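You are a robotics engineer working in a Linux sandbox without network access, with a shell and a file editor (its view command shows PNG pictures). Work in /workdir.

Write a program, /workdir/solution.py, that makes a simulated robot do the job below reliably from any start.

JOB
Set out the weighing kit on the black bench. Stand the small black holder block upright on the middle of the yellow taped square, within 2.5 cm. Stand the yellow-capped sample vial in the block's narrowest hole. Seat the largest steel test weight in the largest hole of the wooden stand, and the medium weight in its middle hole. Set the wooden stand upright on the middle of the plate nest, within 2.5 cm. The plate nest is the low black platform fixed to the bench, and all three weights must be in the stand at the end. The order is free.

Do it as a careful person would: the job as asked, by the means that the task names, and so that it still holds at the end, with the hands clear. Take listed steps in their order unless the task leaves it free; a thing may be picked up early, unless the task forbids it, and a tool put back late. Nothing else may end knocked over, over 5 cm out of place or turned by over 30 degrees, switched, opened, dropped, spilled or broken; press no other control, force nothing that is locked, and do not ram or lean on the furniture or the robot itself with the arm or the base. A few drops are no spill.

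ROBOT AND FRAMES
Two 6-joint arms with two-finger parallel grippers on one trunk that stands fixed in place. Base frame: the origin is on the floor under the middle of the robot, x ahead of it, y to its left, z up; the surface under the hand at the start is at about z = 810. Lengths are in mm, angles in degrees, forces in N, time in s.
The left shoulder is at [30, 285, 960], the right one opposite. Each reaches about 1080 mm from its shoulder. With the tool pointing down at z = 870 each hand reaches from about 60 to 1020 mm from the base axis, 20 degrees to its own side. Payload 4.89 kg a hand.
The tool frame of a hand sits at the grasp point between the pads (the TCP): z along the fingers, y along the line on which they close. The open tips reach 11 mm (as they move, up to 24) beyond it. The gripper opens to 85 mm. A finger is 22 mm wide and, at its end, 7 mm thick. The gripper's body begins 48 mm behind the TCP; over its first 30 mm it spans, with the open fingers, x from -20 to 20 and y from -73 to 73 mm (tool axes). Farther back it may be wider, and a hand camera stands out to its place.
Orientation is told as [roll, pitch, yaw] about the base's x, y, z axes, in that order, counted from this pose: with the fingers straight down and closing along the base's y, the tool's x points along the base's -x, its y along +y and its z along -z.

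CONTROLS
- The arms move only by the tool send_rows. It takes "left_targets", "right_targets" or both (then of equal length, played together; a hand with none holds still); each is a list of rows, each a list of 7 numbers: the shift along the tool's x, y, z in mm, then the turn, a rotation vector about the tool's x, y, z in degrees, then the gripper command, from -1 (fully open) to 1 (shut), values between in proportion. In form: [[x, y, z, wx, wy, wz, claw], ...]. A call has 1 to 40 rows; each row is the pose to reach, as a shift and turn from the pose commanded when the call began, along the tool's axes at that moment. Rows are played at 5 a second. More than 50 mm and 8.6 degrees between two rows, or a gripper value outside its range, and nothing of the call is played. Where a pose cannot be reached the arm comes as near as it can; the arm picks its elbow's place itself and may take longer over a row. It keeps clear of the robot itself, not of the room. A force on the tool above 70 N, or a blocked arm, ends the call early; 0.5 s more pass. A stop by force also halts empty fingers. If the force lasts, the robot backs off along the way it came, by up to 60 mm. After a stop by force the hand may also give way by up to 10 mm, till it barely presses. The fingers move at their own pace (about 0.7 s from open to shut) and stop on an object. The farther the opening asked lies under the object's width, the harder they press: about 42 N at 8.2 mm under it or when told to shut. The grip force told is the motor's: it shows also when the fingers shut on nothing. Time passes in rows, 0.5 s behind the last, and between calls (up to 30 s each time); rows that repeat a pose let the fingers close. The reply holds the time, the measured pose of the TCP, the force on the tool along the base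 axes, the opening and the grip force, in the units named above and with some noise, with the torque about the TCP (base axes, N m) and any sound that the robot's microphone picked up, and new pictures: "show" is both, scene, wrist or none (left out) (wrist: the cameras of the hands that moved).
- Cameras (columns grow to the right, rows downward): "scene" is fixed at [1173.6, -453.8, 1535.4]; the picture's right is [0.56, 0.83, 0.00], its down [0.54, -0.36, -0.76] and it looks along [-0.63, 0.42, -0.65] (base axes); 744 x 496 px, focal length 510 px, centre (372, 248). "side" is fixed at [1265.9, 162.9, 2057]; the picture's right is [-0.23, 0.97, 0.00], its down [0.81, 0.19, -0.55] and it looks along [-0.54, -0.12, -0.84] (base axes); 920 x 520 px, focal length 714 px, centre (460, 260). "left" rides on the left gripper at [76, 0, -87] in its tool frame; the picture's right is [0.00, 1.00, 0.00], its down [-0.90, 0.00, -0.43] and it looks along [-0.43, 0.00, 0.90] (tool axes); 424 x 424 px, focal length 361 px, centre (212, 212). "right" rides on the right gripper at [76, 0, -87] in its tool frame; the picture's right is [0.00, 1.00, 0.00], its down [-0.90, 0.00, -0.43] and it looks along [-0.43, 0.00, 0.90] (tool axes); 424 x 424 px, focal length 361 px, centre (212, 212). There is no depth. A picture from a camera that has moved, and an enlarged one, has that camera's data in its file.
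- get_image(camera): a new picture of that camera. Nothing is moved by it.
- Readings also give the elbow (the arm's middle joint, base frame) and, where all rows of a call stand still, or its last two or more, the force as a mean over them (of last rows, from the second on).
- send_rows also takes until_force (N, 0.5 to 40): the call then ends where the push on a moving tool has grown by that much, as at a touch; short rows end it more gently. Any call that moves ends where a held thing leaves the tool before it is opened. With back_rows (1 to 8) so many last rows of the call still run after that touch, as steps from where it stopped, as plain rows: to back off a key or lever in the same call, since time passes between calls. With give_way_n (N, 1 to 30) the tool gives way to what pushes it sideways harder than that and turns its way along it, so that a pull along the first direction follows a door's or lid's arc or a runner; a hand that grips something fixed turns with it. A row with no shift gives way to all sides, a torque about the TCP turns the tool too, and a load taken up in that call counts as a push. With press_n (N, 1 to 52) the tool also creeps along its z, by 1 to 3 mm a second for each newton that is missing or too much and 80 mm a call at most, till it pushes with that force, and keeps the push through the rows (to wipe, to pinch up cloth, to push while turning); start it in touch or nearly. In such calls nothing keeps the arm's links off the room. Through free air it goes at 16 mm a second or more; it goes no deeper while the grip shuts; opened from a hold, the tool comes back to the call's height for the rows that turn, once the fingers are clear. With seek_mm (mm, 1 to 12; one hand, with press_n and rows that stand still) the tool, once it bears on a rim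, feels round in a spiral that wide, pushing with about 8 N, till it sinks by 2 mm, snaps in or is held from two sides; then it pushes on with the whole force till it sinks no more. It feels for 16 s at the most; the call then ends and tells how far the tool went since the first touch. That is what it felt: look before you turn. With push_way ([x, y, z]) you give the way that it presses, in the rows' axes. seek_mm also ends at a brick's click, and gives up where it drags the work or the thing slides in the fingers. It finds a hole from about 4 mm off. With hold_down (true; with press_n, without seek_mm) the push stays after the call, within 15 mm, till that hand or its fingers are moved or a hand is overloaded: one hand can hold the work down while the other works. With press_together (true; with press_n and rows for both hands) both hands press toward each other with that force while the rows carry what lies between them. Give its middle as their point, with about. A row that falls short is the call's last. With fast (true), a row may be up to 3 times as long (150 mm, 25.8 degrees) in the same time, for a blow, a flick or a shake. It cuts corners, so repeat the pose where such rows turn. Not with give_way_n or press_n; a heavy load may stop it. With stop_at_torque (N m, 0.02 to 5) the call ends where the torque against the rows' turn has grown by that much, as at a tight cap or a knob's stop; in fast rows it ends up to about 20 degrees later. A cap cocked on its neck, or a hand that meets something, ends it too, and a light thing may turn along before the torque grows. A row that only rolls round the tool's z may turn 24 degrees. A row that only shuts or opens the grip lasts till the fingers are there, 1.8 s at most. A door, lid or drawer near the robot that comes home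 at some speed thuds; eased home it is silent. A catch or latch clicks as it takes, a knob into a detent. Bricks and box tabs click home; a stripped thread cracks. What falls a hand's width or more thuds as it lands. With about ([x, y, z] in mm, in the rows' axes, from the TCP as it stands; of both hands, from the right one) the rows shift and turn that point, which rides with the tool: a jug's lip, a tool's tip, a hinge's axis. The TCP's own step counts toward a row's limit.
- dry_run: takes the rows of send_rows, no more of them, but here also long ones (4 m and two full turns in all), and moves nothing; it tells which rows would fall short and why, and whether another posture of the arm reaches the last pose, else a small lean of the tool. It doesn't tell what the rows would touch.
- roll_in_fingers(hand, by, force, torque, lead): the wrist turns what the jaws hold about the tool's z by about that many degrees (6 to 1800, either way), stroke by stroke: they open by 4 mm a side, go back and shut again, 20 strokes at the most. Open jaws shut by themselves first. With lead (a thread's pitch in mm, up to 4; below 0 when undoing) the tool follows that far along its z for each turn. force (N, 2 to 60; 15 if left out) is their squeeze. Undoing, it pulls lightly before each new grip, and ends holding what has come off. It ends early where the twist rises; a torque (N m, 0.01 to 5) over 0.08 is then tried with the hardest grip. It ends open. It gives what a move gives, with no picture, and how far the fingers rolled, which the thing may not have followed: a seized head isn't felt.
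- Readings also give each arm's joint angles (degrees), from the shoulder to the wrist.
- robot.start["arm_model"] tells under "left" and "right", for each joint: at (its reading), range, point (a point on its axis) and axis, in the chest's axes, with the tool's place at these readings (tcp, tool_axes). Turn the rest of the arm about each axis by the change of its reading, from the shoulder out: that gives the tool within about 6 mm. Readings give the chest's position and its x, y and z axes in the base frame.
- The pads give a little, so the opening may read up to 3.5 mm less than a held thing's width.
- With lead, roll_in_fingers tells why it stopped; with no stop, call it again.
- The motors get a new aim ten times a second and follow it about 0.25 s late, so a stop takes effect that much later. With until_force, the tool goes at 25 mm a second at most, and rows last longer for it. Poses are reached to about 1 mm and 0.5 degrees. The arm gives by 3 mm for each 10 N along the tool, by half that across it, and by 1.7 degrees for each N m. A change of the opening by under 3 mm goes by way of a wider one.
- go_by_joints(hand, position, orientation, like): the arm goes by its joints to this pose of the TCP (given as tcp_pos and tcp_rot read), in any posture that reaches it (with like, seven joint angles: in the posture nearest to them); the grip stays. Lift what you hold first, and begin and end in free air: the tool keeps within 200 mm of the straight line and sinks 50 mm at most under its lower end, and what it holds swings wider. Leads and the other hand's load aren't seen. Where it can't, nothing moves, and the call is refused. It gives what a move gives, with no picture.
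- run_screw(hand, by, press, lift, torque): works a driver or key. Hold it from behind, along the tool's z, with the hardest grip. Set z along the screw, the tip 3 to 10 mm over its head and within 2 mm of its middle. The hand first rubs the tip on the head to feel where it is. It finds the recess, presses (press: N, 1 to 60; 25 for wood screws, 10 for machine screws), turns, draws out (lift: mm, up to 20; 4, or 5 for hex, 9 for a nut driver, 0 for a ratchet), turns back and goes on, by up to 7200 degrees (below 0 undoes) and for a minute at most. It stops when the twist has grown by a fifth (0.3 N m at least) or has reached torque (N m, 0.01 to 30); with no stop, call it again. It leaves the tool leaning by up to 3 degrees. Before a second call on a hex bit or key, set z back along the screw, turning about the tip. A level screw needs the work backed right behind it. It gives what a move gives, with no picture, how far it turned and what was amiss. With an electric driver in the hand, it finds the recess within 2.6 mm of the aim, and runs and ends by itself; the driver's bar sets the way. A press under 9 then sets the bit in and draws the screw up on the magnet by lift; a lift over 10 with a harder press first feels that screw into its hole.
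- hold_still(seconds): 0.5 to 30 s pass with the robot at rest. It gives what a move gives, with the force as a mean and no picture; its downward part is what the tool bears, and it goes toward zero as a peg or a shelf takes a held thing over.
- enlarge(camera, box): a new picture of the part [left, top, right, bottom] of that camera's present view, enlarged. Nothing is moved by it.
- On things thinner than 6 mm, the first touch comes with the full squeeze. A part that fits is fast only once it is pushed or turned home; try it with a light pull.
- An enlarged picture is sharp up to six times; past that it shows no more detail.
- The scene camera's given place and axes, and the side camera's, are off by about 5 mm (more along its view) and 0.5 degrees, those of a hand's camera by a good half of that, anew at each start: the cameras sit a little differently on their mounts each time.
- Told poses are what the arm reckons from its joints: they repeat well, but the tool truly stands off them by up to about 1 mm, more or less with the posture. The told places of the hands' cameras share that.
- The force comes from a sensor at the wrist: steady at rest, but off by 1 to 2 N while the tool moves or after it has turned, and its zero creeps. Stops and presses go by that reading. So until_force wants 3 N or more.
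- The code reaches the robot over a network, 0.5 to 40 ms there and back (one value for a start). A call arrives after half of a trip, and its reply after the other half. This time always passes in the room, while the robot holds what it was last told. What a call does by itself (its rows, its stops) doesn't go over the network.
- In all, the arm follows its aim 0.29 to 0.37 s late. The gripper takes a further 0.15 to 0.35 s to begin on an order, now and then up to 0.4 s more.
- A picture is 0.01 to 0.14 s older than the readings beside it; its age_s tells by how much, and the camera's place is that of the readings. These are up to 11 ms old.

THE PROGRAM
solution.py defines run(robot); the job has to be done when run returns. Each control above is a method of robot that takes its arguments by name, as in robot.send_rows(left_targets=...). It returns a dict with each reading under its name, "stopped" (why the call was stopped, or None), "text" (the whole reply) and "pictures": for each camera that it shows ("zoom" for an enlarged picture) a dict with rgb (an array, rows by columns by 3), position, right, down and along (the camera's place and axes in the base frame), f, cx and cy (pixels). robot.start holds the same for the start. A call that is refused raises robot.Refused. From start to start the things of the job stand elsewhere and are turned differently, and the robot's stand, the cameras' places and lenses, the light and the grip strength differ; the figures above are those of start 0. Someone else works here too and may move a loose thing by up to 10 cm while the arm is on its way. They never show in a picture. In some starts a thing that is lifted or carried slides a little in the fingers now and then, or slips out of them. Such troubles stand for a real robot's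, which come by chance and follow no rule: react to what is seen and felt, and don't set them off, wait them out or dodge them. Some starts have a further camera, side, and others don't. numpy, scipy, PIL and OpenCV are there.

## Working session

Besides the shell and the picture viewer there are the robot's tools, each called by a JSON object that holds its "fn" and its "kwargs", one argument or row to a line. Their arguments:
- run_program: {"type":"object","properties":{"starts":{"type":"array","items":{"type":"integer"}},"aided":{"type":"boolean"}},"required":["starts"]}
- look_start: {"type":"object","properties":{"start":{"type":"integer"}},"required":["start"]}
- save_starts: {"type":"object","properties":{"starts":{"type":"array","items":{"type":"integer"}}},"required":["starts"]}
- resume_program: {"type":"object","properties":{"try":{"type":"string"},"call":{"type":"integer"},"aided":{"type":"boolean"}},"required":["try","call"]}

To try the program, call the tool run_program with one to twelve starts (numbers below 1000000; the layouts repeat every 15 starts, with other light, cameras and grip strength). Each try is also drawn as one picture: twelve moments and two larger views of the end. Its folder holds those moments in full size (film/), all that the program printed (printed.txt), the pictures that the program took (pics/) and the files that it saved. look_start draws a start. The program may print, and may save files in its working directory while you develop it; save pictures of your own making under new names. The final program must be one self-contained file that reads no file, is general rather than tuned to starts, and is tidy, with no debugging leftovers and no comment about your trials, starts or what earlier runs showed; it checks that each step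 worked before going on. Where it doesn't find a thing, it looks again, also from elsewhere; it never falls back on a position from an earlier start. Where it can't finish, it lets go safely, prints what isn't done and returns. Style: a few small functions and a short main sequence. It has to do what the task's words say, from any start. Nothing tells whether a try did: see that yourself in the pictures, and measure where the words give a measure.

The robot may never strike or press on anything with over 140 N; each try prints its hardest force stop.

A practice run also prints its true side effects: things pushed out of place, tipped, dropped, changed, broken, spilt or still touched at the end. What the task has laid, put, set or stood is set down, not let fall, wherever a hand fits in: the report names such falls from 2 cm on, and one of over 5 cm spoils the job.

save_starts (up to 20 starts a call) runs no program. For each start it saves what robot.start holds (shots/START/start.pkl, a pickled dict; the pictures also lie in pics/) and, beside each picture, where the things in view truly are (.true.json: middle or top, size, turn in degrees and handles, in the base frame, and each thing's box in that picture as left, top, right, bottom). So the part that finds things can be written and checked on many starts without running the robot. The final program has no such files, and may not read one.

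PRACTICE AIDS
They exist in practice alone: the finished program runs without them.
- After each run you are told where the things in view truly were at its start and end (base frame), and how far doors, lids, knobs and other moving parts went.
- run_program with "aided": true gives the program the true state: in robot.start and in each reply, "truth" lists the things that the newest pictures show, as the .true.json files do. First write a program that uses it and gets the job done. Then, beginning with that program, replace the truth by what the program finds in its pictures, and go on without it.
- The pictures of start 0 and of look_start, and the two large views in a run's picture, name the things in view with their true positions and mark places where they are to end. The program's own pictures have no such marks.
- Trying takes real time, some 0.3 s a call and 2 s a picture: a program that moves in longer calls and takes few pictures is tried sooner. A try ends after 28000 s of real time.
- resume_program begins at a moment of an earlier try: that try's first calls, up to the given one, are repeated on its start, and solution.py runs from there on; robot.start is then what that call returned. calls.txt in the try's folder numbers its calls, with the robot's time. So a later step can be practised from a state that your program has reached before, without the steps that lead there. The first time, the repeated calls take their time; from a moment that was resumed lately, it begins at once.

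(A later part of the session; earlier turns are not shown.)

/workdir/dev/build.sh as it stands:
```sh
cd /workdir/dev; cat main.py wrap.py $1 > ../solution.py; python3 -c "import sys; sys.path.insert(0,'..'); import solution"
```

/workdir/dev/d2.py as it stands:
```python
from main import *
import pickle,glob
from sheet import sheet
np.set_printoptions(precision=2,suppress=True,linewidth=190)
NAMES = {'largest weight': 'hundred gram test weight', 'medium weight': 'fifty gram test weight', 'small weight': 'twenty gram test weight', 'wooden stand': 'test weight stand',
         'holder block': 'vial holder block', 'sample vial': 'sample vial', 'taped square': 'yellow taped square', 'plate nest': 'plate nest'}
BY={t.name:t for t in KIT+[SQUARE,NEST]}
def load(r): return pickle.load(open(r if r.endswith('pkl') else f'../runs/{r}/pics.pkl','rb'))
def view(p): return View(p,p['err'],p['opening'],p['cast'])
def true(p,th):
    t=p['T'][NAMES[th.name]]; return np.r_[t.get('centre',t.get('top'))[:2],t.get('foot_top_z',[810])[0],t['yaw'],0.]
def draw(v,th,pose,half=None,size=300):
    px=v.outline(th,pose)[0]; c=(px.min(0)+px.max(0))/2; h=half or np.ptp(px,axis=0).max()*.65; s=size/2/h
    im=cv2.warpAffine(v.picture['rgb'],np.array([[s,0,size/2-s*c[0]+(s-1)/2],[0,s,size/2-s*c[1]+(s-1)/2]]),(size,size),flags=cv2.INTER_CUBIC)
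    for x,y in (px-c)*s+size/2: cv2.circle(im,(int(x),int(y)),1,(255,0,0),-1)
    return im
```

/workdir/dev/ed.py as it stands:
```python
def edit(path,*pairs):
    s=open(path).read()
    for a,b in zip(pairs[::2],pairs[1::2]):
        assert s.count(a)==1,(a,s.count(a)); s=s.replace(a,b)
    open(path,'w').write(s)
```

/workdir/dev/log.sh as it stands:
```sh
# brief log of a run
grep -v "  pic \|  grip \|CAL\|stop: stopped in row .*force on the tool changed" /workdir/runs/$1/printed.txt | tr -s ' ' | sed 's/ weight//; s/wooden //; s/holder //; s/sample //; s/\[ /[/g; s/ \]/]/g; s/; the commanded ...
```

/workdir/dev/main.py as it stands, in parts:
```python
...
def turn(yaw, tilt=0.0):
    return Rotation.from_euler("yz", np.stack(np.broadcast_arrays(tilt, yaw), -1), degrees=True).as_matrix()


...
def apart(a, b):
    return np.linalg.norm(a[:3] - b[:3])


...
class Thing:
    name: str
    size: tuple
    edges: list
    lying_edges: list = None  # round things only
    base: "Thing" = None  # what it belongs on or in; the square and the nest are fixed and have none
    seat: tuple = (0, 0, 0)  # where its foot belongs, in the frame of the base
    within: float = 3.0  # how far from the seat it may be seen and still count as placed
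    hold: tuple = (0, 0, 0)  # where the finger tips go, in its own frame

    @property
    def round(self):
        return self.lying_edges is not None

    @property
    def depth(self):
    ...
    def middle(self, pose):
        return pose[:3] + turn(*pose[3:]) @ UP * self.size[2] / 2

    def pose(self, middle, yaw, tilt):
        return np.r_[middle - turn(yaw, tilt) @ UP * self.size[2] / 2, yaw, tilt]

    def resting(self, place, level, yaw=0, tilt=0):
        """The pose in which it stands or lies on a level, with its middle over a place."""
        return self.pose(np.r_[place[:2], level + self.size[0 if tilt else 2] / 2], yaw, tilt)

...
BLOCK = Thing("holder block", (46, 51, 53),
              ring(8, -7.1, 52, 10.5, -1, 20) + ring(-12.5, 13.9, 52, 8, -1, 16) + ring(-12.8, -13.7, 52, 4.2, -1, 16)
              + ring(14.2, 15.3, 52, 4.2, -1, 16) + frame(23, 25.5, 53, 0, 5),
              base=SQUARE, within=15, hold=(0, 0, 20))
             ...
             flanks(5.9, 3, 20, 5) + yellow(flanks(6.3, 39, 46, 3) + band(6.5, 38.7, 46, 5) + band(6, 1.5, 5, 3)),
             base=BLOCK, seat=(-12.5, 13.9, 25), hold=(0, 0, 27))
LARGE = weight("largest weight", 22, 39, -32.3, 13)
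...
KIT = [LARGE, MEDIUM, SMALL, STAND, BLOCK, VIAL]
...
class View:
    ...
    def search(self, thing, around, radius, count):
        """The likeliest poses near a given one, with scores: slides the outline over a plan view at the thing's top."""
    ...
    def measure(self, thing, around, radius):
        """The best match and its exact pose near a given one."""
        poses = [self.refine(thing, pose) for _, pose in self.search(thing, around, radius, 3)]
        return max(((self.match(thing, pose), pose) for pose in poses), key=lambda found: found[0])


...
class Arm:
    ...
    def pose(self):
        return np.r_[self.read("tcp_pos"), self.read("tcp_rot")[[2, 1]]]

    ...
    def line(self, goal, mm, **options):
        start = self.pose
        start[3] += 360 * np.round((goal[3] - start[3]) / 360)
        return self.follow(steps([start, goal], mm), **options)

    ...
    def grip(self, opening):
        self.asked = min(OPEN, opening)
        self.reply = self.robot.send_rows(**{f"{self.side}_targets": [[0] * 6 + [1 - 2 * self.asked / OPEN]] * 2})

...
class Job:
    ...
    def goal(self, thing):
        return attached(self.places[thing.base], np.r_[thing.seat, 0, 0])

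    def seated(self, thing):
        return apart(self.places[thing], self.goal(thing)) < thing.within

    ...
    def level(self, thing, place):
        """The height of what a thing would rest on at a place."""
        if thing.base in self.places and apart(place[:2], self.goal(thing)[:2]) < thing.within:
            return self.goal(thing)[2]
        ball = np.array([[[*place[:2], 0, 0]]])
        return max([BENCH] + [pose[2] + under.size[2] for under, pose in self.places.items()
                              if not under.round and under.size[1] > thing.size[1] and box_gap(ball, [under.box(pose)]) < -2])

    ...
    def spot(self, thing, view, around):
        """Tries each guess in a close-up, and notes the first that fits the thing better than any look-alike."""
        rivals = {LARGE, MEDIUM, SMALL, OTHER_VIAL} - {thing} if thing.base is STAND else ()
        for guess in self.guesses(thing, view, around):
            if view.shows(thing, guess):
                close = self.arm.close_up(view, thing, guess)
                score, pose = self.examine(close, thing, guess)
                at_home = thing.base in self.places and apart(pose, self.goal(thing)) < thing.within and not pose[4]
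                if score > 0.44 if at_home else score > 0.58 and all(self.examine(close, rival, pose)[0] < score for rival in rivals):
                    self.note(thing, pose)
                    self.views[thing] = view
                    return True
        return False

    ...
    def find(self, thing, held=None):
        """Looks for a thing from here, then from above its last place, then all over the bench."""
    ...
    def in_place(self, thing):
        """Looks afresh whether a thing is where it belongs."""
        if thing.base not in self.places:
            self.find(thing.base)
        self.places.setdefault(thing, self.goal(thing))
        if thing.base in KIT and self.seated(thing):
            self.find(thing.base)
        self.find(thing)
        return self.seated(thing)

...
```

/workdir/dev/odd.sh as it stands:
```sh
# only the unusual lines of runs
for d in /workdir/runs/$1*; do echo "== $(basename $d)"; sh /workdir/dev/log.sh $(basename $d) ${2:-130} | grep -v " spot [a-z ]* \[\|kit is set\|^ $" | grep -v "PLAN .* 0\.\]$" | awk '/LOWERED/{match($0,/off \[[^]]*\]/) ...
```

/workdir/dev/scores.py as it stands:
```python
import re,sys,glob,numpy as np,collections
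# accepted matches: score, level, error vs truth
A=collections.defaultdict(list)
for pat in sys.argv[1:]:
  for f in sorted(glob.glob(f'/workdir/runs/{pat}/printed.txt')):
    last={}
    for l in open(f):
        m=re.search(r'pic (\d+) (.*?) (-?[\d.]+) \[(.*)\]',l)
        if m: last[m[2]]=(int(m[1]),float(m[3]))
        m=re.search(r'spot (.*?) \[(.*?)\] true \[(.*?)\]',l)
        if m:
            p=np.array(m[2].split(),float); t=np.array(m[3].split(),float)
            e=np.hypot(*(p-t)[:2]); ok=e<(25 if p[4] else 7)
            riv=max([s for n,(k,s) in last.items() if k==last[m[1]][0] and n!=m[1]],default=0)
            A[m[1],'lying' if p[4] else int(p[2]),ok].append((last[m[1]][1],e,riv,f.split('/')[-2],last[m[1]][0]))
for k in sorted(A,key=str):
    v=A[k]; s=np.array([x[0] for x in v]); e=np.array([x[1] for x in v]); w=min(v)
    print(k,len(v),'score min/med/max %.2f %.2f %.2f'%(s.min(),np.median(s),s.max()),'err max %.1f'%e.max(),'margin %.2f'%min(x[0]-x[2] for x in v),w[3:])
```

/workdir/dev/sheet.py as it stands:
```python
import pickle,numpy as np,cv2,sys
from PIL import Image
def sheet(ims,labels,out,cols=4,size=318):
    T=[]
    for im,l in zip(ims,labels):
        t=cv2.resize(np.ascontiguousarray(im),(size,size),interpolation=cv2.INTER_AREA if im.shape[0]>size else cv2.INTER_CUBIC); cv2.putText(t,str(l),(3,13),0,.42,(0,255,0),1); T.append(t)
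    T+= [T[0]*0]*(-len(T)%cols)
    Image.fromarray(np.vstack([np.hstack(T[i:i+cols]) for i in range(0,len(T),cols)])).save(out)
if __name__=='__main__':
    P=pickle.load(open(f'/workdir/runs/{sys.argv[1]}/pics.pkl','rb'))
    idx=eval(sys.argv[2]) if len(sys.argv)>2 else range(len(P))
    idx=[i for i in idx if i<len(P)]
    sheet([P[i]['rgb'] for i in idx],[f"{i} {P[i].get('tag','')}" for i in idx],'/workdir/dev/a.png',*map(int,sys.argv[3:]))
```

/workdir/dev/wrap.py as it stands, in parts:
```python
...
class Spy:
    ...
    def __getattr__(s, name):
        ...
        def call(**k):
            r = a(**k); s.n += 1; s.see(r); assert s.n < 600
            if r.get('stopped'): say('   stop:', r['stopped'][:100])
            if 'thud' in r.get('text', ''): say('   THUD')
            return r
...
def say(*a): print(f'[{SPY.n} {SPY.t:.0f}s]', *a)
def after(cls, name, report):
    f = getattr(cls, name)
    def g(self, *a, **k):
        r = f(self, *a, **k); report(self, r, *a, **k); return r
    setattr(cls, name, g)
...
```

{"fn": "run_program", "kwargs": {
  "starts": [7,11,12,13,14,15],
  "aided": true
}}

```text
start 7: the program ran to its end; ended at 576 s after 600 calls; force stops 0; side effects: none; picture: runs/015_start7/film.png
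truly, at the start (base frame, mm): vial holder block middle [1089.0, -440.0, 836.0], turned -92.0 degrees; yellow taped square top [492.0, -310.0, 810.0], turned -90.0 degrees; sample vial middle [608.0, -535.0, 833.0], turned -121.0 degrees; holder block narrow hole top [1103.0, -428.0, 835.0], turned -92.0 degrees; hundred gram test weight middle [444.0, -451.0, 829.0], turned 160.0 degrees; 100 gram hole of the stand top [281.0, -302.0, 816.0], turned -90.0 degrees; fifty gram test weight middle [266.0, -171.0, 825.0], turned -160.0 degrees; 50 gram hole of the stand top [281.0, -337.0, 816.0], turned -90.0 degrees; test weight stand middle [281.0, -334.0, 818.0], turned -90.0 degrees; plate nest top [734.0, -147.0, 839.0], turned -90.0 degrees; sample vial middle [448.0, 20.0, 836.0], turned -71.0 degrees; sample vial middle [448.0, 60.0, 836.0], turned -102.0 degrees; vial rack middle [418.0, 10.0, 824.0], turned -90.0 degrees; sample vial middle [388.0, 60.0, 836.0], turned -104.0 degrees; twenty gram test weight middle [281.0, -368.0, 827.0], turned -90.0 degrees; microplate lid middle [405.0, -160.0, 823.0], turned -90.0 degrees
truly, at the end (base frame, mm): vial holder block middle [494.0, -315.0, 836.0], turned -118.0 degrees; yellow taped square top [492.0, -310.0, 810.0], turned -90.0 degrees; sample vial middle [512.0, -310.0, 858.0], turned -121.0 degrees; holder block narrow hole top [512.0, -310.0, 835.0], turned -118.0 degrees; hundred gram test weight middle [739.0, -116.0, 864.0], turned 70.0 degrees; 100 gram hole of the stand top [739.0, -117.0, 845.0], turned -90.0 degrees; fifty gram test weight middle [740.0, -152.0, 860.0], turned 110.0 degrees; 50 gram hole of the stand top [739.0, -152.0, 845.0], turned -90.0 degrees; test weight stand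 middle [739.0, -149.0, 847.0], turned -90.0 degrees; plate nest top [734.0, -147.0, 839.0], turned -90.0 degrees; microplate lid middle [405.0, -160.0, 823.0], turned -90.0 degrees; microplate middle [405.0, -160.0, 817.0], turned -90.0 degrees; twenty gram test weight middle [739.0, -183.0, 856.0], turned -90.0 degrees; sample vial middle [448.0, 20.0, 836.0], turned -71.0 degrees; vial rack middle [418.0, 10.0, 824.0], turned -90.0 degrees; front clamp jaw middle [830.0, -137.0, 925.0], slid to -1.1 (shut -1.0, open 3.0)
truly, parts that move: front clamp jaw slides from -1 (shut) to 3 (open) mm: -1.1 at the start, -1.1 to -1.1 on the way, -1.1 at the end; rear clamp jaw slides from -1 (shut) to 3 (open) mm: -1.1 at the start, -1.1 to -1.1 on the way, -1.1 at the end; emergency stop slides from 0 (shut) to 6 (open) mm: 0 at the start, 0 to 0 on the way, 0 at the end; clamp valve turns from 0 (shut) to 90 (open) degrees: 0 at the start, 0 to 0 on the way, 0 at the end; balance calibrate key slides from 0 (shut) to 2 (open) mm: -0 at the start, -0 to -0 on the way, -0 at the end; balance tare key slides from 0 (shut) to 2 (open) mm: -0 at the start, -0 to -0 on the way, -0 at the end

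start 11: the program ran to its end; ended at 307 s after 220 calls; force stops 0; side effects: none; picture: runs/015_start11/film.png
truly, at the start (base frame, mm): vial holder block middle [885.0, -48.0, 836.0], turned -92.0 degrees; yellow taped square top [492.0, 40.0, 810.0], turned -90.0 degrees; sample vial middle [366.0, 95.0, 833.0], turned 23.0 degrees; holder block narrow hole top [899.0, -36.0, 835.0], turned -92.0 degrees; hundred gram test weight middle [468.0, -36.0, 829.0], turned -4.0 degrees; 100 gram hole of the stand top [251.0, 104.0, 816.0], turned -90.0 degrees; fifty gram test weight middle [272.0, 196.0, 825.0], turned -172.0 degrees; 50 gram hole of the stand top [251.0, 69.0, 816.0], turned -90.0 degrees; test weight stand middle [251.0, 72.0, 818.0], turned -90.0 degrees; plate nest top [735.0, 203.0, 839.0], turned -90.0 degrees; sample vial middle [459.0, 370.0, 836.0], turned -71.0 degrees; sample vial middle [459.0, 410.0, 836.0], turned -102.0 degrees; vial rack middle [429.0, 360.0, 824.0], turned -90.0 degrees; sample vial middle [399.0, 410.0, 836.0], turned -104.0 degrees; clamp valve middle [655.0, 518.0, 862.0], turned to 0.0 degrees (shut 0.0, open 90.0); microplate lid middle [416.0, 190.0, 823.0], turned -90.0 degrees
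truly, at the end (base frame, mm): vial holder block middle [494.0, 39.0, 836.0], turned -89.0 degrees; yellow taped square top [492.0, 40.0, 810.0], turned -90.0 degrees; sample vial middle [508.0, 51.0, 858.0], turned 24.0 degrees; holder block narrow hole top [507.0, 52.0, 835.0], turned -89.0 degrees; hundred gram test weight middle [736.0, 233.0, 864.0], turned 12.0 degrees; 100 gram hole of the stand top [735.0, 234.0, 845.0], turned -89.0 degrees; fifty gram test weight middle [735.0, 198.0, 860.0], turned -81.0 degrees; 50 gram hole of the stand top [736.0, 199.0, 845.0], turned -89.0 degrees; test weight stand middle [736.0, 202.0, 847.0], turned -89.0 degrees; plate nest top [735.0, 203.0, 839.0], turned -90.0 degrees
truly, parts that move: clamp valve turns from 0 (shut) to 90 (open) degrees: 0 at the start, 0 to 0 on the way, 0 at the end; front clamp jaw slides from -1 (shut) to 3 (open) mm: -1.1 at the start, -1.1 to -1.1 on the way, -1.1 at the end; rear clamp jaw slides from -1 (shut) to 3 (open) mm: -1.1 at the start, -1.1 to -1.1 on the way, -1.1 at the end; emergency stop slides from 0 (shut) to 6 (open) mm: 0 at the start, 0 to 0 on the way, 0 at the end

start 12: the program ran to its end; ended at 306 s after 223 calls; force stops 0; side effects: none; picture: runs/015_start12/film.png
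truly, at the start (base frame, mm): vial holder block middle [901.0, -91.0, 836.0], turned -84.0 degrees; yellow taped square top [492.0, -60.0, 810.0], turned -90.0 degrees; sample vial middle [217.0, -226.0, 833.0], turned -24.0 degrees; holder block narrow hole top [913.0, -77.0, 835.0], turned -84.0 degrees; hundred gram test weight middle [422.0, -217.0, 829.0], turned 71.0 degrees; 100 gram hole of the stand top [228.0, -70.0, 816.0], turned -90.0 degrees; fifty gram test weight middle [240.0, -21.0, 825.0], turned -25.0 degrees; 50 gram hole of the stand top [228.0, -105.0, 816.0], turned -90.0 degrees; test weight stand middle [228.0, -102.0, 818.0], turned -90.0 degrees; plate nest top [735.0, 103.0, 839.0], turned -90.0 degrees; sample vial middle [475.0, 270.0, 836.0], turned -71.0 degrees; microplate lid middle [432.0, 90.0, 823.0], turned -90.0 degrees; microplate middle [432.0, 90.0, 817.0], turned -90.0 degrees; vial rack middle [445.0, 260.0, 824.0], turned -90.0 degrees; sample vial middle [475.0, 310.0, 836.0], turned -102.0 degrees; sample vial middle [415.0, 310.0, 836.0], turned -104.0 degrees
truly, at the end (base frame, mm): vial holder block middle [495.0, -61.0, 836.0], turned -75.0 degrees; yellow taped square top [492.0, -60.0, 810.0], turned -90.0 degrees; sample vial middle [505.0, -45.0, 858.0], turned -25.0 degrees; holder block narrow hole top [505.0, -45.0, 835.0], turned -75.0 degrees; hundred gram test weight middle [740.0, 136.0, 864.0], turned 162.0 degrees; 100 gram hole of the stand top [739.0, 134.0, 845.0], turned -90.0 degrees; fifty gram test weight middle [740.0, 100.0, 860.0], turned -11.0 degrees; 50 gram hole of the stand top [739.0, 99.0, 845.0], turned -90.0 degrees; test weight stand middle [739.0, 102.0, 847.0], turned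 -90.0 degrees; plate nest top [735.0, 103.0, 839.0], turned -90.0 degrees
truly, parts that move: front clamp jaw slides from -1 (shut) to 3 (open) mm: -1.1 at the start, -1.1 to -1.1 on the way, -1.1 at the end; rear clamp jaw slides from -1 (shut) to 3 (open) mm: -1.1 at the start, -1.1 to -1.1 on the way, -1.1 at the end; emergency stop slides from 0 (shut) to 6 (open) mm: 0 at the start, 0 to 0 on the way, 0 at the end

start 13: the program ran to its end; ended at 429 s after 358 calls; force stops 0; side effects: none; picture: runs/015_start13/film.png
truly, at the start (base frame, mm): vial holder block middle [774.0, -102.0, 836.0], turned 114.0 degrees; yellow taped square top [492.0, -10.0, 810.0], turned -90.0 degrees; sample vial middle [603.0, -110.0, 833.0], turned -19.0 degrees; holder block narrow hole top [767.0, -119.0, 835.0], turned 114.0 degrees; hundred gram test weight middle [287.0, -32.0, 829.0], turned 162.0 degrees; 100 gram hole of the stand top [226.0, 87.0, 816.0], turned -90.0 degrees; fifty gram test weight middle [253.0, 190.0, 825.0], turned 62.0 degrees; 50 gram hole of the stand top [226.0, 52.0, 816.0], turned -90.0 degrees; test weight stand middle [226.0, 55.0, 818.0], turned -90.0 degrees; plate nest top [734.0, 154.0, 839.0], turned -90.0 degrees; emergency stop middle [731.0, 465.0, 899.0], slid to 0.0 (shut 0.0, open 6.0); clamp valve middle [655.0, 468.0, 862.0], turned to 0.0 degrees (shut 0.0, open 90.0); air pump switch middle [655.0, 528.0, 862.0], turned to 0.0 degrees (shut 0.0, open 90.0); glass vial middle [851.0, 163.0, 962.0], turned -60.0 degrees; sample vial middle [482.0, 360.0, 836.0], turned -102.0 degrees; front clamp jaw middle [830.0, 163.0, 925.0], slid to -1.1 (shut -1.0, open 3.0)
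truly, at the end (base frame, mm): vial holder block middle [492.0, -8.0, 836.0], turned 136.0 degrees; yellow taped square top [492.0, -10.0, 810.0], turned -90.0 degrees; sample vial middle [492.0, -27.0, 858.0], turned -15.0 degrees; holder block narrow hole top [491.0, -26.0, 835.0], turned 136.0 degrees; hundred gram test weight middle [737.0, 185.0, 864.0], turned 72.0 degrees; 100 gram hole of the stand top [736.0, 185.0, 845.0], turned -90.0 degrees; fifty gram test weight middle [737.0, 149.0, 860.0], turned -28.0 degrees; 50 gram hole of the stand top [736.0, 150.0, 845.0], turned -90.0 degrees; test weight stand middle [736.0, 153.0, 847.0], turned -90.0 degrees; plate nest top [734.0, 154.0, 839.0], turned -90.0 degrees
truly, parts that move: emergency stop slides from 0 (shut) to 6 (open) mm: 0 at the start, 0 to 0 on the way, 0 at the end; clamp valve turns from 0 (shut) to 90 (open) degrees: 0 at the start, 0 to 0 on the way, 0 at the end; air pump switch turns from 0 (shut) to 90 (open) degrees: 0 at the start, 0 to 0 on the way, 0 at the end; front clamp jaw slides from -1 (shut) to 3 (open) mm: -1.1 at the start, -1.1 to -1.1 on the way, -1.1 at the end; rear clamp jaw slides from -1 (shut) to 3 (open) mm: -1.1 at the start, -1.1 to -1.1 on the way, -1.1 at the end

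start 14: the program ran to its end; ended at 320 s after 228 calls; force stops 0; side effects: none; picture: runs/015_start14/film.png
truly, at the start (base frame, mm): vial holder block middle [944.0, -38.0, 836.0], turned 82.0 degrees; yellow taped square top [492.0, -10.0, 810.0], turned -90.0 degrees; sample vial middle [584.0, -301.0, 833.0], turned -152.0 degrees; holder block narrow hole top [929.0, -49.0, 835.0], turned 82.0 degrees; hundred gram test weight middle [370.0, -180.0, 829.0], turned -163.0 degrees; 100 gram hole of the stand top [351.0, -10.0, 816.0], turned -90.0 degrees; fifty gram test weight middle [227.0, 155.0, 825.0], turned 125.0 degrees; 50 gram hole of the stand top [351.0, -45.0, 816.0], turned -90.0 degrees; test weight stand middle [351.0, -42.0, 818.0], turned -90.0 degrees; plate nest top [735.0, 153.0, 839.0], turned -90.0 degrees; microplate lid middle [372.0, 140.0, 823.0], turned -90.0 degrees; sample vial middle [415.0, 320.0, 836.0], turned -71.0 degrees; microplate middle [372.0, 140.0, 817.0], turned -90.0 degrees; vial rack middle [385.0, 310.0, 824.0], turned -90.0 degrees; sample vial middle [415.0, 360.0, 836.0], turned -102.0 degrees; front clamp jaw middle [830.0, 163.0, 925.0], slid to -1.1 (shut -1.0, open 3.0)
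truly, at the end (base frame, mm): vial holder block middle [490.0, -8.0, 836.0], turned 59.0 degrees; yellow taped square top [492.0, -10.0, 810.0], turned -90.0 degrees; sample vial middle [472.0, -11.0, 858.0], turned -152.0 degrees; holder block narrow hole top [472.0, -11.0, 835.0], turned 59.0 degrees; hundred gram test weight middle [737.0, 184.0, 864.0], turned -74.0 degrees; 100 gram hole of the stand top [736.0, 183.0, 845.0], turned -90.0 degrees; fifty gram test weight middle [737.0, 149.0, 860.0], turned 33.0 degrees; 50 gram hole of the stand top [736.0, 148.0, 845.0], turned -90.0 degrees; test weight stand middle [736.0, 151.0, 847.0], turned -90.0 degrees; plate nest top [735.0, 153.0, 839.0], turned -90.0 degrees
truly, parts that move: front clamp jaw slides from -1 (shut) to 3 (open) mm: -1.1 at the start, -1.1 to -1.1 on the way, -1.1 at the end; rear clamp jaw slides from -1 (shut) to 3 (open) mm: -1.1 at the start, -1.1 to -1.1 on the way, -1.1 at the end; emergency stop slides from 0 (shut) to 6 (open) mm: 0 at the start, 0 to 0 on the way, 0 at the end

start 15: the program ran to its end; ended at 482 s after 311 calls; force stops 0; side effects: none; picture: runs/015_start15/film.png
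truly, at the start (base frame, mm): vial holder block middle [918.0, -108.0, 836.0], turned 175.0 degrees; yellow taped square top [492.0, -60.0, 810.0], turned -90.0 degrees; sample vial middle [503.0, -148.0, 833.0], turned -126.0 degrees; holder block narrow hole top [929.0, -123.0, 835.0], turned 175.0 degrees; hundred gram test weight middle [427.0, -66.0, 829.0], turned 64.0 degrees; 100 gram hole of the stand top [244.0, 50.0, 816.0], turned -90.0 degrees; fifty gram test weight middle [266.0, 254.0, 825.0], turned -52.0 degrees; 50 gram hole of the stand top [244.0, 15.0, 816.0], turned -90.0 degrees; test weight stand middle [244.0, 18.0, 818.0], turned -90.0 degrees; plate nest top [735.0, 103.0, 839.0], turned -90.0 degrees; clamp valve middle [655.0, 418.0, 862.0], turned to 0.0 degrees (shut 0.0, open 90.0); sample vial middle [400.0, 270.0, 836.0], turned -71.0 degrees; sample vial middle [400.0, 310.0, 836.0], turned -102.0 degrees; emergency stop middle [731.0, 415.0, 899.0], slid to 0.0 (shut 0.0, open 6.0); vial rack middle [370.0, 260.0, 824.0], turned -90.0 degrees; air pump switch middle [655.0, 478.0, 862.0], turned to 0.0 degrees (shut 0.0, open 90.0)
truly, at the end (base frame, mm): vial holder block middle [492.0, -56.0, 836.0], turned 180.0 degrees; yellow taped square top [492.0, -60.0, 810.0], turned -90.0 degrees; sample vial middle [504.0, -69.0, 858.0], turned -123.0 degrees; holder block narrow hole top [504.0, -69.0, 835.0], turned 180.0 degrees; hundred gram test weight middle [736.0, 136.0, 864.0], turned -34.0 degrees; 100 gram hole of the stand top [737.0, 137.0, 845.0], turned -90.0 degrees; fifty gram test weight middle [736.0, 101.0, 860.0], turned -105.0 degrees; 50 gram hole of the stand top [737.0, 102.0, 845.0], turned -90.0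 degrees; test weight stand middle [737.0, 105.0, 847.0], turned -90.0 degrees; plate nest top [735.0, 103.0, 839.0], turned -90.0 degrees
truly, parts that move: clamp valve turns from 0 (shut) to 90 (open) degrees: 0 at the start, 0 to 0 on the way, 0 at the end; emergency stop slides from 0 (shut) to 6 (open) mm: 0 at the start, 0 to 0 on the way, 0 at the end; air pump switch turns from 0 (shut) to 90 (open) degrees: 0 at the start, 0 to 0 on the way, 0 at the end; front clamp jaw slides from -1 (shut) to 3 (open) mm: -1.1 at the start, -1.1 to -1.1 on the way, -1.1 at the end; rear clamp jaw slides from -1 (shut) to 3 (open) mm: -1.1 at the start, -1.1 to -1.1 on the way, -1.1 at the end
```

```bash
cd /workdir; rm -rf runs/*/pics; sh dev/odd.sh 015 | grep -v '^ *File\|^ *\^\|^ *~' | head -70;  python3 dev/scores.py '015*' | sed 's/np.True_/T/'
```

```text
== 015_start11
[88 124s] spot largest NO true [252. 104. 816. 12. 0.]
[147 210s] PLAN block left [878.7 -48.4 853.8 -1.7 -15.] [-0. -5.6 43.8 90. -15.]
[188 286s] SEEK
[188 286s] LOWERED vial off [0.2 -2. 0.6] open 14.9 21.1 F [0.1 0.1 0.4] true [507. 51. 835. 25. 2.]
== 015_start12
[87 128s] SEEK
[87 128s] LOWERED largest off [0.5 2.6 -0.4] open 22.0 21.1 F [-0.6 -0.4 0.7] true [230. -69. 816. 162. 1.]
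[149 200s] PLAN block left [890.4 -93.6 854.1 6.2 -35.] [-0. -12.4 44.1 90. -35.]
== 015_start13
[163 237s] LOWERED block off [0.2 -0. 3.7] open 46.1 34.3 F [-0.1 -0.3 0.2] true [494. -9. 810. 135. 0.]
[191 288s] SEEK
[191 288s] LOWERED vial off [-0.8 4.6 0.6] open 14.4 29.5 F [0. -0.4 -0.1] true [491. -24. 835. -18. 1.]
[201 294s] spot vial NO true [491. -24. 835. -18. 0.]
the vial does not keep its place
[269 344s] spot vial NO true [491. -24. 835. -18. 0.]
no room to take the vial
[295 358s] spot vial NO true [491. -24. 835. -18. 0.]
[307 372s] PLAN vial right [492. -30.9 888.5 -90. 15.] [-0. -6.3 53.5 270. 15.]
[326 410s] SEEK
[326 410s] LOWERED vial off [-2. -1.3 0.1] open 14.8 32.9 F [0.1 -0.1 0.3] true [491. -27. 835. -17. 2.]
== 015_start14
[88 125s] SEEK
[117 172s] LOWERED medium off [-0.3 0.4 2.1] open 17.6 25.9 F [0.3 0.2 0.5] true [351. -44. 816. 34. 0.]
[145 202s] LOWERED stand off [-0.3 -0.1 8.2] open 42.0 25.3 F [-0.4 -0.2 -1.5] true [736. 151. 839. -90. 0.]
[154 210s] PLAN block left [931.2 -37.6 854.1 -7.8 -35.] [0. 12.4 44.1 270. -35.]
[168 245s] LOWERED block off [-0.6 0.7 3.2] open 46.0 30.9 F [0.1 -0.7 -0.2] true [491. -9. 810. 60. 0.]
[196 298s] SEEK
== 015_start15
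[102 155s] stop: stopped in row 11 (left hand): the held thing left the tool
[102 155s] THUD
[102 155s] TRAVEL left [251.6 103.9 938.1 63.1 -0.2] [244.7 40.5 946.7 90. 0.] [37.7 -13.2 0. 132.9 119.9 90.2 100.7] []
stopped in row 11 (left hand): the held thing left the tool
[111 160s] spot medium NO true [199. 241. 807. 40. 90.]
[123 169s] PLAN medium right [206.4 233.2 838.4 130.8 -35.] [27. -0. 19.4 180. -35.]
[137 216s] LOWERED medium off [0.2 -0. 5.6] open 17.7 33.8 F [0. 0.2 0.7] true [266. 254. 810. 169. 5.]
[182 284s] stop: stopped in row 11 (left hand): the held thing left the tool
the stand is not in the fingers
[196 307s] stop: stopped in row 11 (left hand): the held thing left the tool
the stand is not in the fingers
[210 330s] stop: stopped in row 10 (left hand): the held thing left the tool
the stand is not in the fingers
[229 361s] LOWERED stand off [0.6 0.4 3.] open 42.1 34.8 F [0.4 -0.2 -1.8] true [737. 104. 839. -90. 0.]
[238 370s] PLAN block left [905.9 -107.3 853.4 -5.1 -35.] [12. -0. 43.4 180. -35.]
[279 462s] SEEK
[279 462s] LOWERED vial off [1.4 2.6 1.2] open 14.5 31.1 F [0.5 0.5 0.4] true [505. -69. 835. -123. 1.]
== 015_start7
[127 163s] spot small NO true [281. -368. 816. -90. 0.]
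[155 207s] PLAN block right [1078.7 -435.5 854.1 -21.8 -35.] [-4.3 -11.7 44.1 70. -35.]
[178 252s] PLAN vial right [608.8 -529.6 863.5 90. 15.] [0. 6.3 53.5 90. 15.]
[196 290s] SEEK
[196 290s] LOWERED vial off [-1.9 -2.6 1.4] open 14.3 28.1 F [-0.2 0.1 1.3] true [512. -310. 838. -120. 0.]
[206 296s] spot vial NO true [512. -310. 835. -121. 0.]
the vial does not keep its place
[274 350s] spot vial NO true [512. -310. 835. -121. 0.]
the vial does not keep its place
[331 391s] spot vial NO true [512. -310. 835. -121. 0.]
the vial does not keep its place
[388 431s] spot vial NO true [512. -310. 835. -121. 0.]
the vial does not keep its place
[445 469s] spot vial NO true [512. -310. 835. -121. 0.]
the vial does not keep its place
[502 504s] spot vial NO true [512. -310. 835. -121. 0.]
the vial does not keep its place
[559 541s] spot vial NO true [512. -310. 835. -121. 0.]
CRASH Traceback (most recent call last):
 try: _run(SPY)
 left = [thing for thing in KIT if not job.set_out(thing)]
 set_down = attempt(self.transfer, thing)
 step(*arguments)
('holder block', 810, T) 46 score min/med/max 0.64 0.87 0.96 err max 2.8 margin 0.64 ('015_start12', 91)
('largest weight', 810, T) 18 score min/med/max 0.80 0.89 0.96 err max 3.0 margin 0.19 ('015_start13', 45)
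('largest weight', 816, T) 6 score min/med/max 0.55 0.67 0.72 err max 2.2 margin 0.55 ('015_start12', 55)
('largest weight', 845, T) 5 score min/med/max 0.67 0.77 0.82 err max 2.3 margin 0.67 ('015_start13', 197)
('medium weight', 'lying', T) 2 score min/med/max 0.68 0.74 0.80 err max 16.3 margin 0.11 ('015_start15', 70)
('medium weight', 810, T) 20 score min/med/max 0.79 0.89 0.93 err max 3.1 margin 0.03 ('015_start12', 59)
('medium weight', 816, T) 6 score min/med/max 0.56 0.65 0.70 err max 1.8 margin 0.56 ('015_start12', 65)
('medium weight', 845, T) 5 score min/med/max 0.67 0.73 0.83 err max 1.9 margin 0.67 ('015_start13', 201)
('plate nest', 810, T) 6 score min/med/max 0.79 0.81 0.82 err max 4.9 margin 0.79 ('015_start7', 41)
('sample vial', 'lying', np.False_) 1 score min/med/max 0.59 0.59 0.59 err max 27.4 margin 0.59 ('015_start13', 166)
('sample vial', 810, T) 18 score min/med/max 0.91 0.94 0.98 err max 2.9 margin 0.91 ('015_start11', 19)
('sample vial', 835, T) 12 score min/med/max 0.67 0.88 0.91 err max 2.3 margin 0.67 ('015_start12', 93)
('sample vial', 863, T) 50 score min/med/max 0.63 0.67 0.71 err max 5.9 margin 0.63 ('015_start7', 318)
('small weight', 816, T) 6 score min/med/max 0.58 0.67 0.84 err max 2.0 margin 0.58 ('015_start14', 71)
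('small weight', 845, T) 5 score min/med/max 0.63 0.67 0.77 err max 2.8 margin 0.63 ('015_start15', 134)
('wooden stand', 810, T) 54 score min/med/max 0.64 0.71 0.85 err max 3.2 margin 0.64 ('015_start15', 92)
('wooden stand', 839, T) 26 score min/med/max 0.63 0.77 0.82 err max 2.2 margin 0.63 ('015_start11', 72)
```

```bash
cd /workdir; grep "^\[\(19[0-9]\|20[0-9]\) " runs/015_start7/printed.txt | grep "pic\|spot" | tr -s ' ' | cut -c1-110; grep "^\[\(1[89][0-9]\|20[0-5]\) " runs/015_start13/printed.txt | grep "pic" | tr -s ' ' | cut -c1-110; grep -h CAL runs/015*/printed.txt | tr -s ' '; cat > dev/errs.py <<'EOF'
from d2 import *
import re,sys,collections
for f in sorted(glob.glob(f'/workdir/runs/{sys.argv[1]}/printed.txt')):
    P=load(f.replace('printed.txt','pics.pkl')); last={}; E=collections.defaultdict(list)
    for l in open(f):
        m=re.search(r'pic (\d+) (.*?) (-?[\d.]+) \[(.*)\]',l)
        if m: last[m[2]]=int(m[1])
        m=re.search(r'spot (.*?) \[(.*?)\] true \[(.*?)\]',l)
        if m and m[1]!='plate nest':
            p=np.array(m[2].split(),float); t=np.array(m[3].split(),float); q=P[last[m[1]]]
            if p[4]==0 and abs(p[2]-t[2])<3: E[q['arm']].append(np.r_[(p-t)[:2],(p-t)[:3]@turn(q['pose'][3])][:4])
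    print(f.split('/')[-2],end=' ')
    for a,e in sorted(E.items()): e=np.array(e); print(a,len(e),'base',e[:,:2].mean(0).round(1),'hand',e[:,2:].mean(0).round(1),'rms %.1f'%np.sqrt((e[:,:2]**2).sum(1).mean()),end=' | ')
    print()
EOF
cd dev; python3 errs.py '01[045]*' | tr -s ' '
```

```text
[190 270s] pic 94 holder block 0.91 [ 496. -313.4 810. 241.6 0. ]
[190 270s] spot holder block [ 496. -313.4 810. 241.6 0. ] true [ 495. -313. 810. -119. 0.]
[201 296s] pic 96 sample vial 0.57 [ 513.2 -317.8 863. 0. 0. ]
[202 296s] pic 97 sample vial 0.51 [ 513.2 -317.9 863. 0. 0. ]
[203 296s] pic 98 sample vial 0.47 [ 497.9 -274.6 817.5 0.2 90. ]
[204 296s] pic 99 sample vial 0.47 [ 456.1 -317.2 817.5 270.9 90. ]
[205 296s] pic 100 sample vial 0.47 [ 489.9 -274.4 817.5 181.5 90. ]
[206 296s] pic 101 sample vial 0.47 [ 497.9 -274.6 817.5 0.3 90. ]
[206 296s] spot sample vial NO true [ 512. -310. 835. -121. 0.]
[209 302s] pic 103 sample vial 0.63 [ 513. -315.8 863. 0. 0. ]
[209 302s] spot sample vial [ 513. -315.8 863. 0. 0. ] true [ 512. -310. 835. -121. 0.]
[185 270s] pic 88 holder block 0.91 [493.9 -9.2 810. 134.9 0. ]
[196 294s] pic 90 sample vial 0.34 [476.5 -22.4 863. 0. 0. ]
[197 294s] pic 91 sample vial 0.30 [489.7 -24.4 863. 0. 0. ]
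[198 294s] pic 92 sample vial 0.52 [525.4 -14.6 817.5 275.4 90. ]
[199 294s] pic 93 sample vial 0.49 [525.2 -14.2 817.5 275.7 90. ]
[200 294s] pic 94 sample vial 0.48 [452.8 -7.2 817.5 89.8 90. ]
[201 294s] pic 95 sample vial 0.51 [520.2 -14.7 817.5 275.8 90. ]
[204 299s] pic 97 sample vial 0.70 [488.1 -23.9 863. 0. 0. ]
[9 21s] CAL left True [ 2.8 -1. 0.9 -0. -0.1 -0. ]
[16 39s] CAL right True [ 1.2 -0.5 3.3 0.3 -0. 0. ]
[9 21s] CAL left True [ 1. 0.3 5.8 -0.1 -0.1 -0. ]
[16 39s] CAL right True [-0.1 1.2 -0.5 -0.1 -0.1 -0. ]
[9 21s] CAL left True [-1.7 -1.2 -2.4 -0. 0.1 0. ]
[16 38s] CAL right True [ 1.6 -1.3 3.6 -0.1 -0.1 -0. ]
[9 20s] CAL left True [-0.4 2.2 0.3 0.1 -0. -0. ]
[16 38s] CAL right True [ 0.2 1.9 8.3 -0. -0. -0. ]
[9 20s] CAL left True [-1.9 -4.5 -0.6 -0.2 0.1 -0. ]
[16 38s] CAL right True [-1.2 -3.1 -0.8 -0.1 0. -0. ]
[9 22s] CAL left True [-2.8 0. 1.8 0.1 0. -0. ]
[16 40s] CAL right True [-1.5 -3.1 1.8 -0.1 0. -0. ]
010_start0 left 15 base [0.3 0.8] hand [-0.4 0.4] rms 1.1 | right 23 base [-0.1 0.9] hand [-0.5 0.6] rms 1.2 | 
010_start1 left 8 base [-0.3 0.8] hand [-0. -0.1] rms 1.0 | right 45 base [-0.5 0.5] hand [-0.3 0.1] rms 1.0 | 
010_start2 left 15 base [0.2 0.4] hand [-0.2 -0.1] rms 0.9 | right 23 base [-0.9 -0.5] hand [-0.3 -0.4] rms 1.3 | 
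010_start3 left 15 base [-0.4 -0.1] hand [-0.2 0.2] rms 0.7 | right 23 base [ 0.1 -0.3] hand [0.2 0.2] rms 0.7 | 
010_start4 left 29 base [-0.2 0.3] hand [-0.1 0.1] rms 0.7 | right 9 base [-0.1 -0.9] hand [ 0.4 -0.6] rms 1.0 | 
010_start5 left 33 base [-0.5 0.5] hand [-0.1 0.2] rms 0.9 | right 6 base [-1. -0.6] hand [-0.6 -0.4] rms 1.3 | 
014_start1 left 15 base [-0.1 0.6] hand [ 0.2 -0.1] rms 0.7 | right 23 base [-0.7 0.3] hand [-0.1 0.3] rms 1.0 | 
014_start10 left 15 base [ 0.3 -0.3] hand [-0. -0.] rms 0.7 | right 23 base [-0.6 0.1] hand [-0.6 -0. ] rms 0.9 | 
014_start6 left 15 base [-0.6 0.2] hand [-0.1 0.5] rms 0.8 | right 23 base [ 0.2 -0. ] hand [0. 0.2] rms 0.6 | 
014_start7 right 56 base [ 0.9 -0.9] hand [-0.4 -0.4] rms 1.5 | 
014_start8 left 9 base [-0.1 0.4] hand [-0.2 0.2] rms 0.7 | right 29 base [-0. 0.6] hand [0.1 0. ] rms 0.8 | 
014_start9 left 13 base [-0.4 -0.4] hand [-0.4 0.4] rms 0.9 | right 29 base [-0.5 -1. ] hand [-0. -0.6] rms 1.2 | 
015_start11 left 29 base [-0.6 -0.5] hand [-0.6 -0.1] rms 0.9 | right 9 base [-0.2 0.4] hand [0.2 0.1] rms 0.8 | 
015_start12 left 5 base [-1. -0.6] hand [-0.7 0.6] rms 1.3 | right 33 base [ 1.9 -0.5] hand [ 0.5 -0.7] rms 2.1 | 
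015_start13 left 15 base [-0.1 -0.6] hand [-0.2 0.1] rms 0.8 | right 26 base [1. 0.2] hand [-0.1 0.4] rms 1.1 | 
015_start14 left 15 base [-0.1 -0.6] hand [ 0.1 -0. ] rms 0.8 | right 23 base [-0.2 0.6] hand [0.4 0. ] rms 0.8 | 
015_start15 left 22 base [-0.1 -0.1] hand [0.1 0.2] rms 0.6 | right 24 base [0.5 1.4] hand [-0.5 0.7] rms 1.5 | 
015_start7 right 26 base [ 0.9 -0.8] hand [ 0.2 -0.2] rms 1.5 | 
```

```bash
cd /workdir/dev; cat > t4.py <<'EOF'
from d2 import *
ims=[];L=[]
for r,idx in (('015_start7',[94,95,96,103]),('015_start13',[88,89,90,97,92,166]),('015_start11',[]),('015_start15',[70,68])):
    P=load(r)
    for i in idx: ims.append(P[i]['rgb']); L.append(f"{r[9:]} {i} {P[i]['tag']} {P[i]['arm']}")
sheet(ims,L,'a.png',4,318)
EOF
python3 t4.py; grep "^\[\(18[5-9]\|19[0-6]\) " ../runs/015_start13/printed.txt | tr -s ' ' | cut -c1-130
```

```text
[185 270s] pic 88 holder block 0.91 [493.9 -9.2 810. 134.9 0. ]
[185 270s] spot holder block [493.9 -9.2 810. 134.9 0. ] true [494. -9. 810. 135. 0.]
[189 277s] stop: stopped in row 4 (right hand): the force on the tool changed by as much as was asked; the commanded 
[190 278s] stop: stopped in row 3 (right hand): the force on the tool changed by as much as was asked; the commanded 
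[191 288s] stop: stopped in row 3 (right hand): it sank and bears again, or is held from two sides; the commanded pos
[191 288s] LOWERED sample vial off [-0.8 4.6 0.6] open 14.4 29.5 F [ 0. -0.4 -0.1] true [491. -24. 835. -18. 1.]
[192 290s] grip 31.0 31.2 [492.1 -23.3 887.1 0. 0. ]
[196 294s] pic 90 sample vial 0.34 [476.5 -22.4 863. 0. 0. ]
```

View /workdir/dev/a.png

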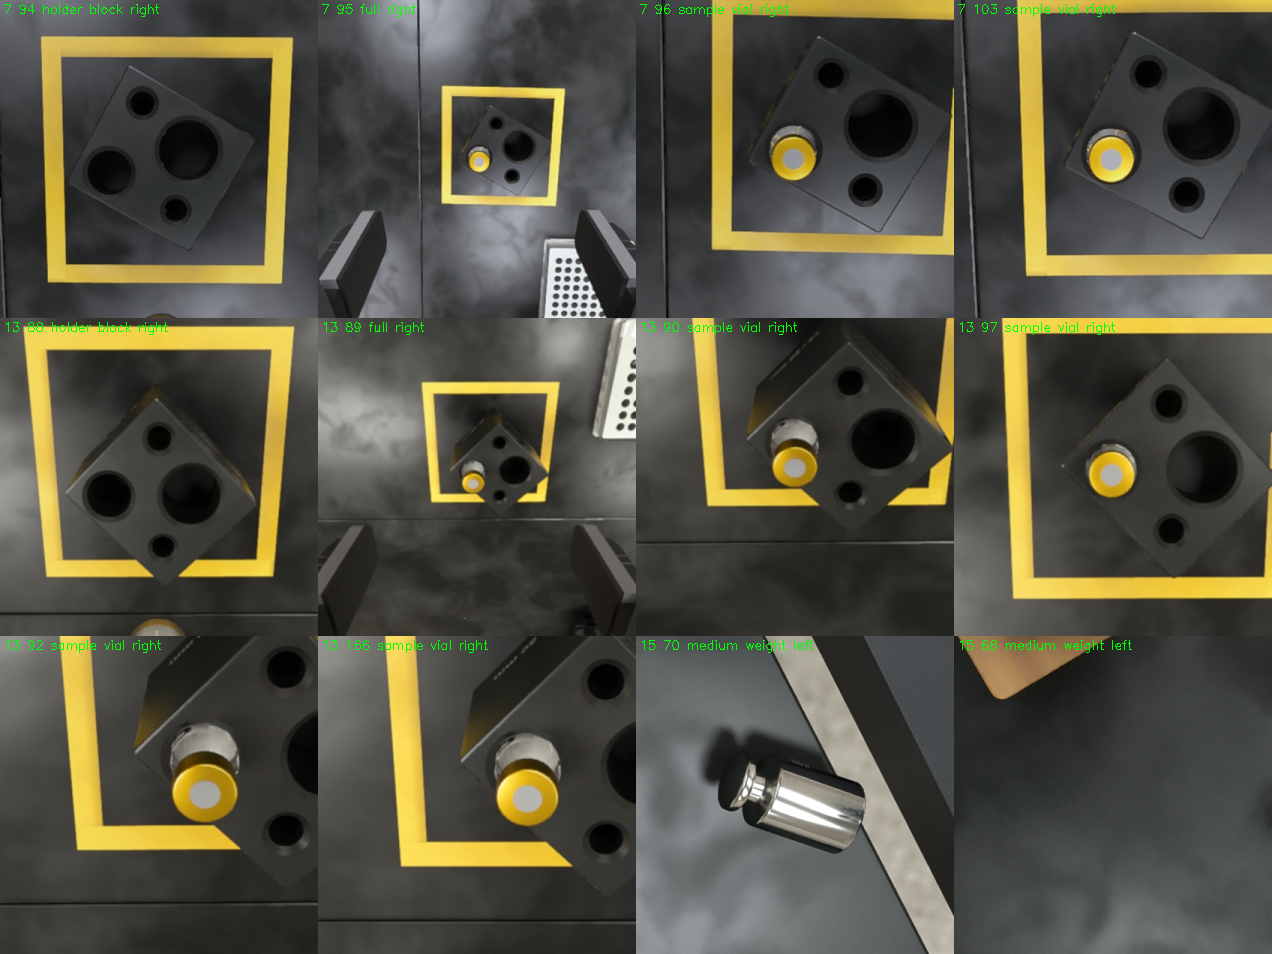

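```bash
cd /workdir/dev; cat > fp.py <<'EOF'
from d2 import *
import re,sys,collections
A=collections.defaultdict(list)
for f in sorted(glob.glob(f'/workdir/runs/{sys.argv[1]}/printed.txt')):
    P=load(f.replace('printed.txt','pics.pkl')); X=collections.defaultdict(dict)
    for l in open(f):
        m=re.search(r'pic (\d+) (.*?) (-?[\d.]+) \[(.*)\]',l)
        if m: X[int(m[1])][m[2]]=(float(m[3]),np.array(m[4].split(),float))
    for i,x in X.items():
        th=BY[P[i]['tag']]; s,p=x.pop(th.name)
        try: e=apart(th.middle(p)[:2],true(P[i],th)[:2])
        except KeyError: e=999
        if e>10: A[th.name,int(p[4])].append((s,max([v[0] for v in x.values()],default=0),f.split('/')[-2],i))
for k,v in sorted(A.items()): print(k,len(v),sorted(v)[::-1][:4], 'margin',sorted((round(b-a,2),c,d) for a,b,c,d in v if b)[:2])
EOF
python3 fp.py '01[045]*' | tr -d "' "; python3 - <<'EOF'
from d2 import *
P=load('008_start2'); print(len(P),P[0].keys() if isinstance(P[0],dict) else type(P[0])); print([(i,p['tag'][:4],int(p['guess'][4])) for i,p in enumerate(P) if p.get('guess') is not None][-30:])
EOF
```

```text
(holderblock,0)156[(0.4,0,015_start14,35),(0.36,0,015_start13,23),(0.36,0,014_start8,42),(0.35,0,015_start7,9)]margin[]
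(largestweight,0)96[(0.44,0,015_start13,12),(0.44,0,015_start12,18),(0.44,0,014_start6,20),(0.42,0,014_start8,22)]margin[]
(largestweight,90)2[(0.35,0,010_start1,54),(0.33,0,010_start1,53)]margin[]
(mediumweight,0)10[(0.29,0,010_start1,71),(0.28,0,010_start1,77),(0.24,0,015_start12,12),(0.22,0,010_start1,72)]margin[]
(mediumweight,90)9[(0.42,0,015_start15,58),(0.4,0,015_start15,69),(0.4,0,015_start15,64),(0.36,0,015_start15,57)]margin[]
(platenest,0)152[(0.42,0,014_start9,28),(0.42,0,014_start9,27),(0.41,0,014_start8,32),(0.4,0,014_start8,33)]margin[]
(samplevial,0)87[(0.48,0,014_start1,20),(0.47,0,010_start1,19),(0.42,0,015_start7,311),(0.41,0,015_start7,105)]margin[]
(samplevial,90)196[(0.59,0,015_start13,166),(0.58,0,015_start13,102),(0.57,0,015_start13,168),(0.57,0,015_start13,159)]margin[]
(smallweight,0)6[(0.39,0,014_start8,75),(0.37,0,014_start8,74),(0.37,0,010_start5,85),(0.35,0,015_start7,72)]margin[]
(smallweight,90)4[(0.38,0,014_start8,79),(0.34,0,014_start8,78),(0.34,0,014_start8,76),(0.33,0,014_start8,77)]margin[]
(woodenstand,0)2[(0.26,0,015_start13,7),(0.2,0,010_start0,7)]margin[]
61 dict_keys(['position', 'right', 'down', 'along', 'f', 'cx', 'cy', 'age_s', 'rgb', 'tag', 'guess', 'err', 'cast', 'opening', 'T', 'pose', 'arm', 'n'])
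[(11, 'larg', 0), (12, 'larg', 0), (13, 'medi', 0), (14, 'medi', 0), (15, 'medi', 0), (16, 'wood', 0), (18, 'larg', 0), (19, 'larg', 0), (20, 'medi', 0), (21, 'medi', 0), (22, 'wood', 0), (24, 'samp', 0), (26, 'samp', 0), (28, 'samp', 90), (30, 'samp', 90), (32, 'samp', 90), (34, 'samp', 90), (36, 'samp', 90), (38, 'larg', 0), (40, 'larg', 90), (42, 'larg', 90), (44, 'larg', 90), (46, 'larg', 90), (48, 'larg', 90), (50, 'medi', 0), (52, 'medi', 90), (54, 'medi', 90), (56, 'medi', 90), (58, 'medi', 90), (60, 'medi', 90)]
```

```bash
cd /workdir/dev; python3 - <<'EOF'
from d2 import *
import collections
A=collections.defaultdict(list)
for r in ('008_start18','008_start2','008_start19'):
    for p in load(r):
        if p.get('guess') is not None and p['guess'][4]:
            th=BY[p['tag']]; A[th.name].append(view(p).measure(th,th.resting(true(p,th),810,0,90),16)[0])
for k,v in A.items(): print(k,np.array(v))
EOF
```

```text
sample vial [0.69 0.93 0.86 0.96 0.94 0.8  0.96 0.94 0.61 0.95 0.81 0.94 0.94 0.62 0.92]
largest weight [0.66 0.94 0.89 0.85 0.86 0.68 0.88 0.85 0.85 0.82 0.68 0.94 0.83 0.88 0.77]
medium weight [0.72 0.88 0.85 0.75 0.79 0.68 0.84 0.81 0.9  0.82 0.71 0.9  0.76 0.78 0.76]
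```

```bash
cd /workdir/dev; python3 - <<'EOF'
from ed import edit
edit('main.py',
'''    within: float = 3.0  #''','''    sure: float = 0.58  # the match from which it counts as seen
    within: float = 5.0  #''',
'''base=BLOCK, seat=(-12.5, 13.9, 25), hold''','''base=BLOCK, seat=(-12.5, 13.9, 25), sure=0.72, hold''',
'score > 0.58 and all','score > thing.sure and all',
'self.goal(thing)[:2]) < thing.within:','self.goal(thing)[:2]) < thing.within + 3:',
'''        if thing.base in KIT and self.seated(thing):
            self.find(thing.base)''','''        if thing.base in KIT and apart(self.places[thing], self.goal(thing)) < 40:
            self.find(thing.base)''')
edit('wrap.py','s.n < 600','s.n < 1000')
EOF
cat > drop.py <<'EOF'

# ======== recovery test: lets each thing fall once somewhere on its way
DROPPED = set(); HELD = [None]
after(Job, 'take', lambda j, r, t, *a: HELD.__setitem__(0, t))
_follow = Arm.follow
def follow(a, path, **k):
    t = HELD[0]; rng = np.random.default_rng(int(abs(a.pose[0]) * 1000))
    if a.load and t not in DROPPED and len(path) > 4 and not k:
        DROPPED.add(t)
        _follow(a, path[:rng.integers(2, len(path))])
        if t.round: a.line(a.pose + [0, 0, -15, 0, 35 if a.pose[4] < 10 else -35], 30)
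        say('DROP', t.name, a.pose); a.grip(t.size[1] + 12); a.reply['stopped'] = 'test drop'
        return False
    return _follow(a, path, **k)
Arm.follow = follow
EOF
sh build.sh drop.py
```

```text
(no output)
```

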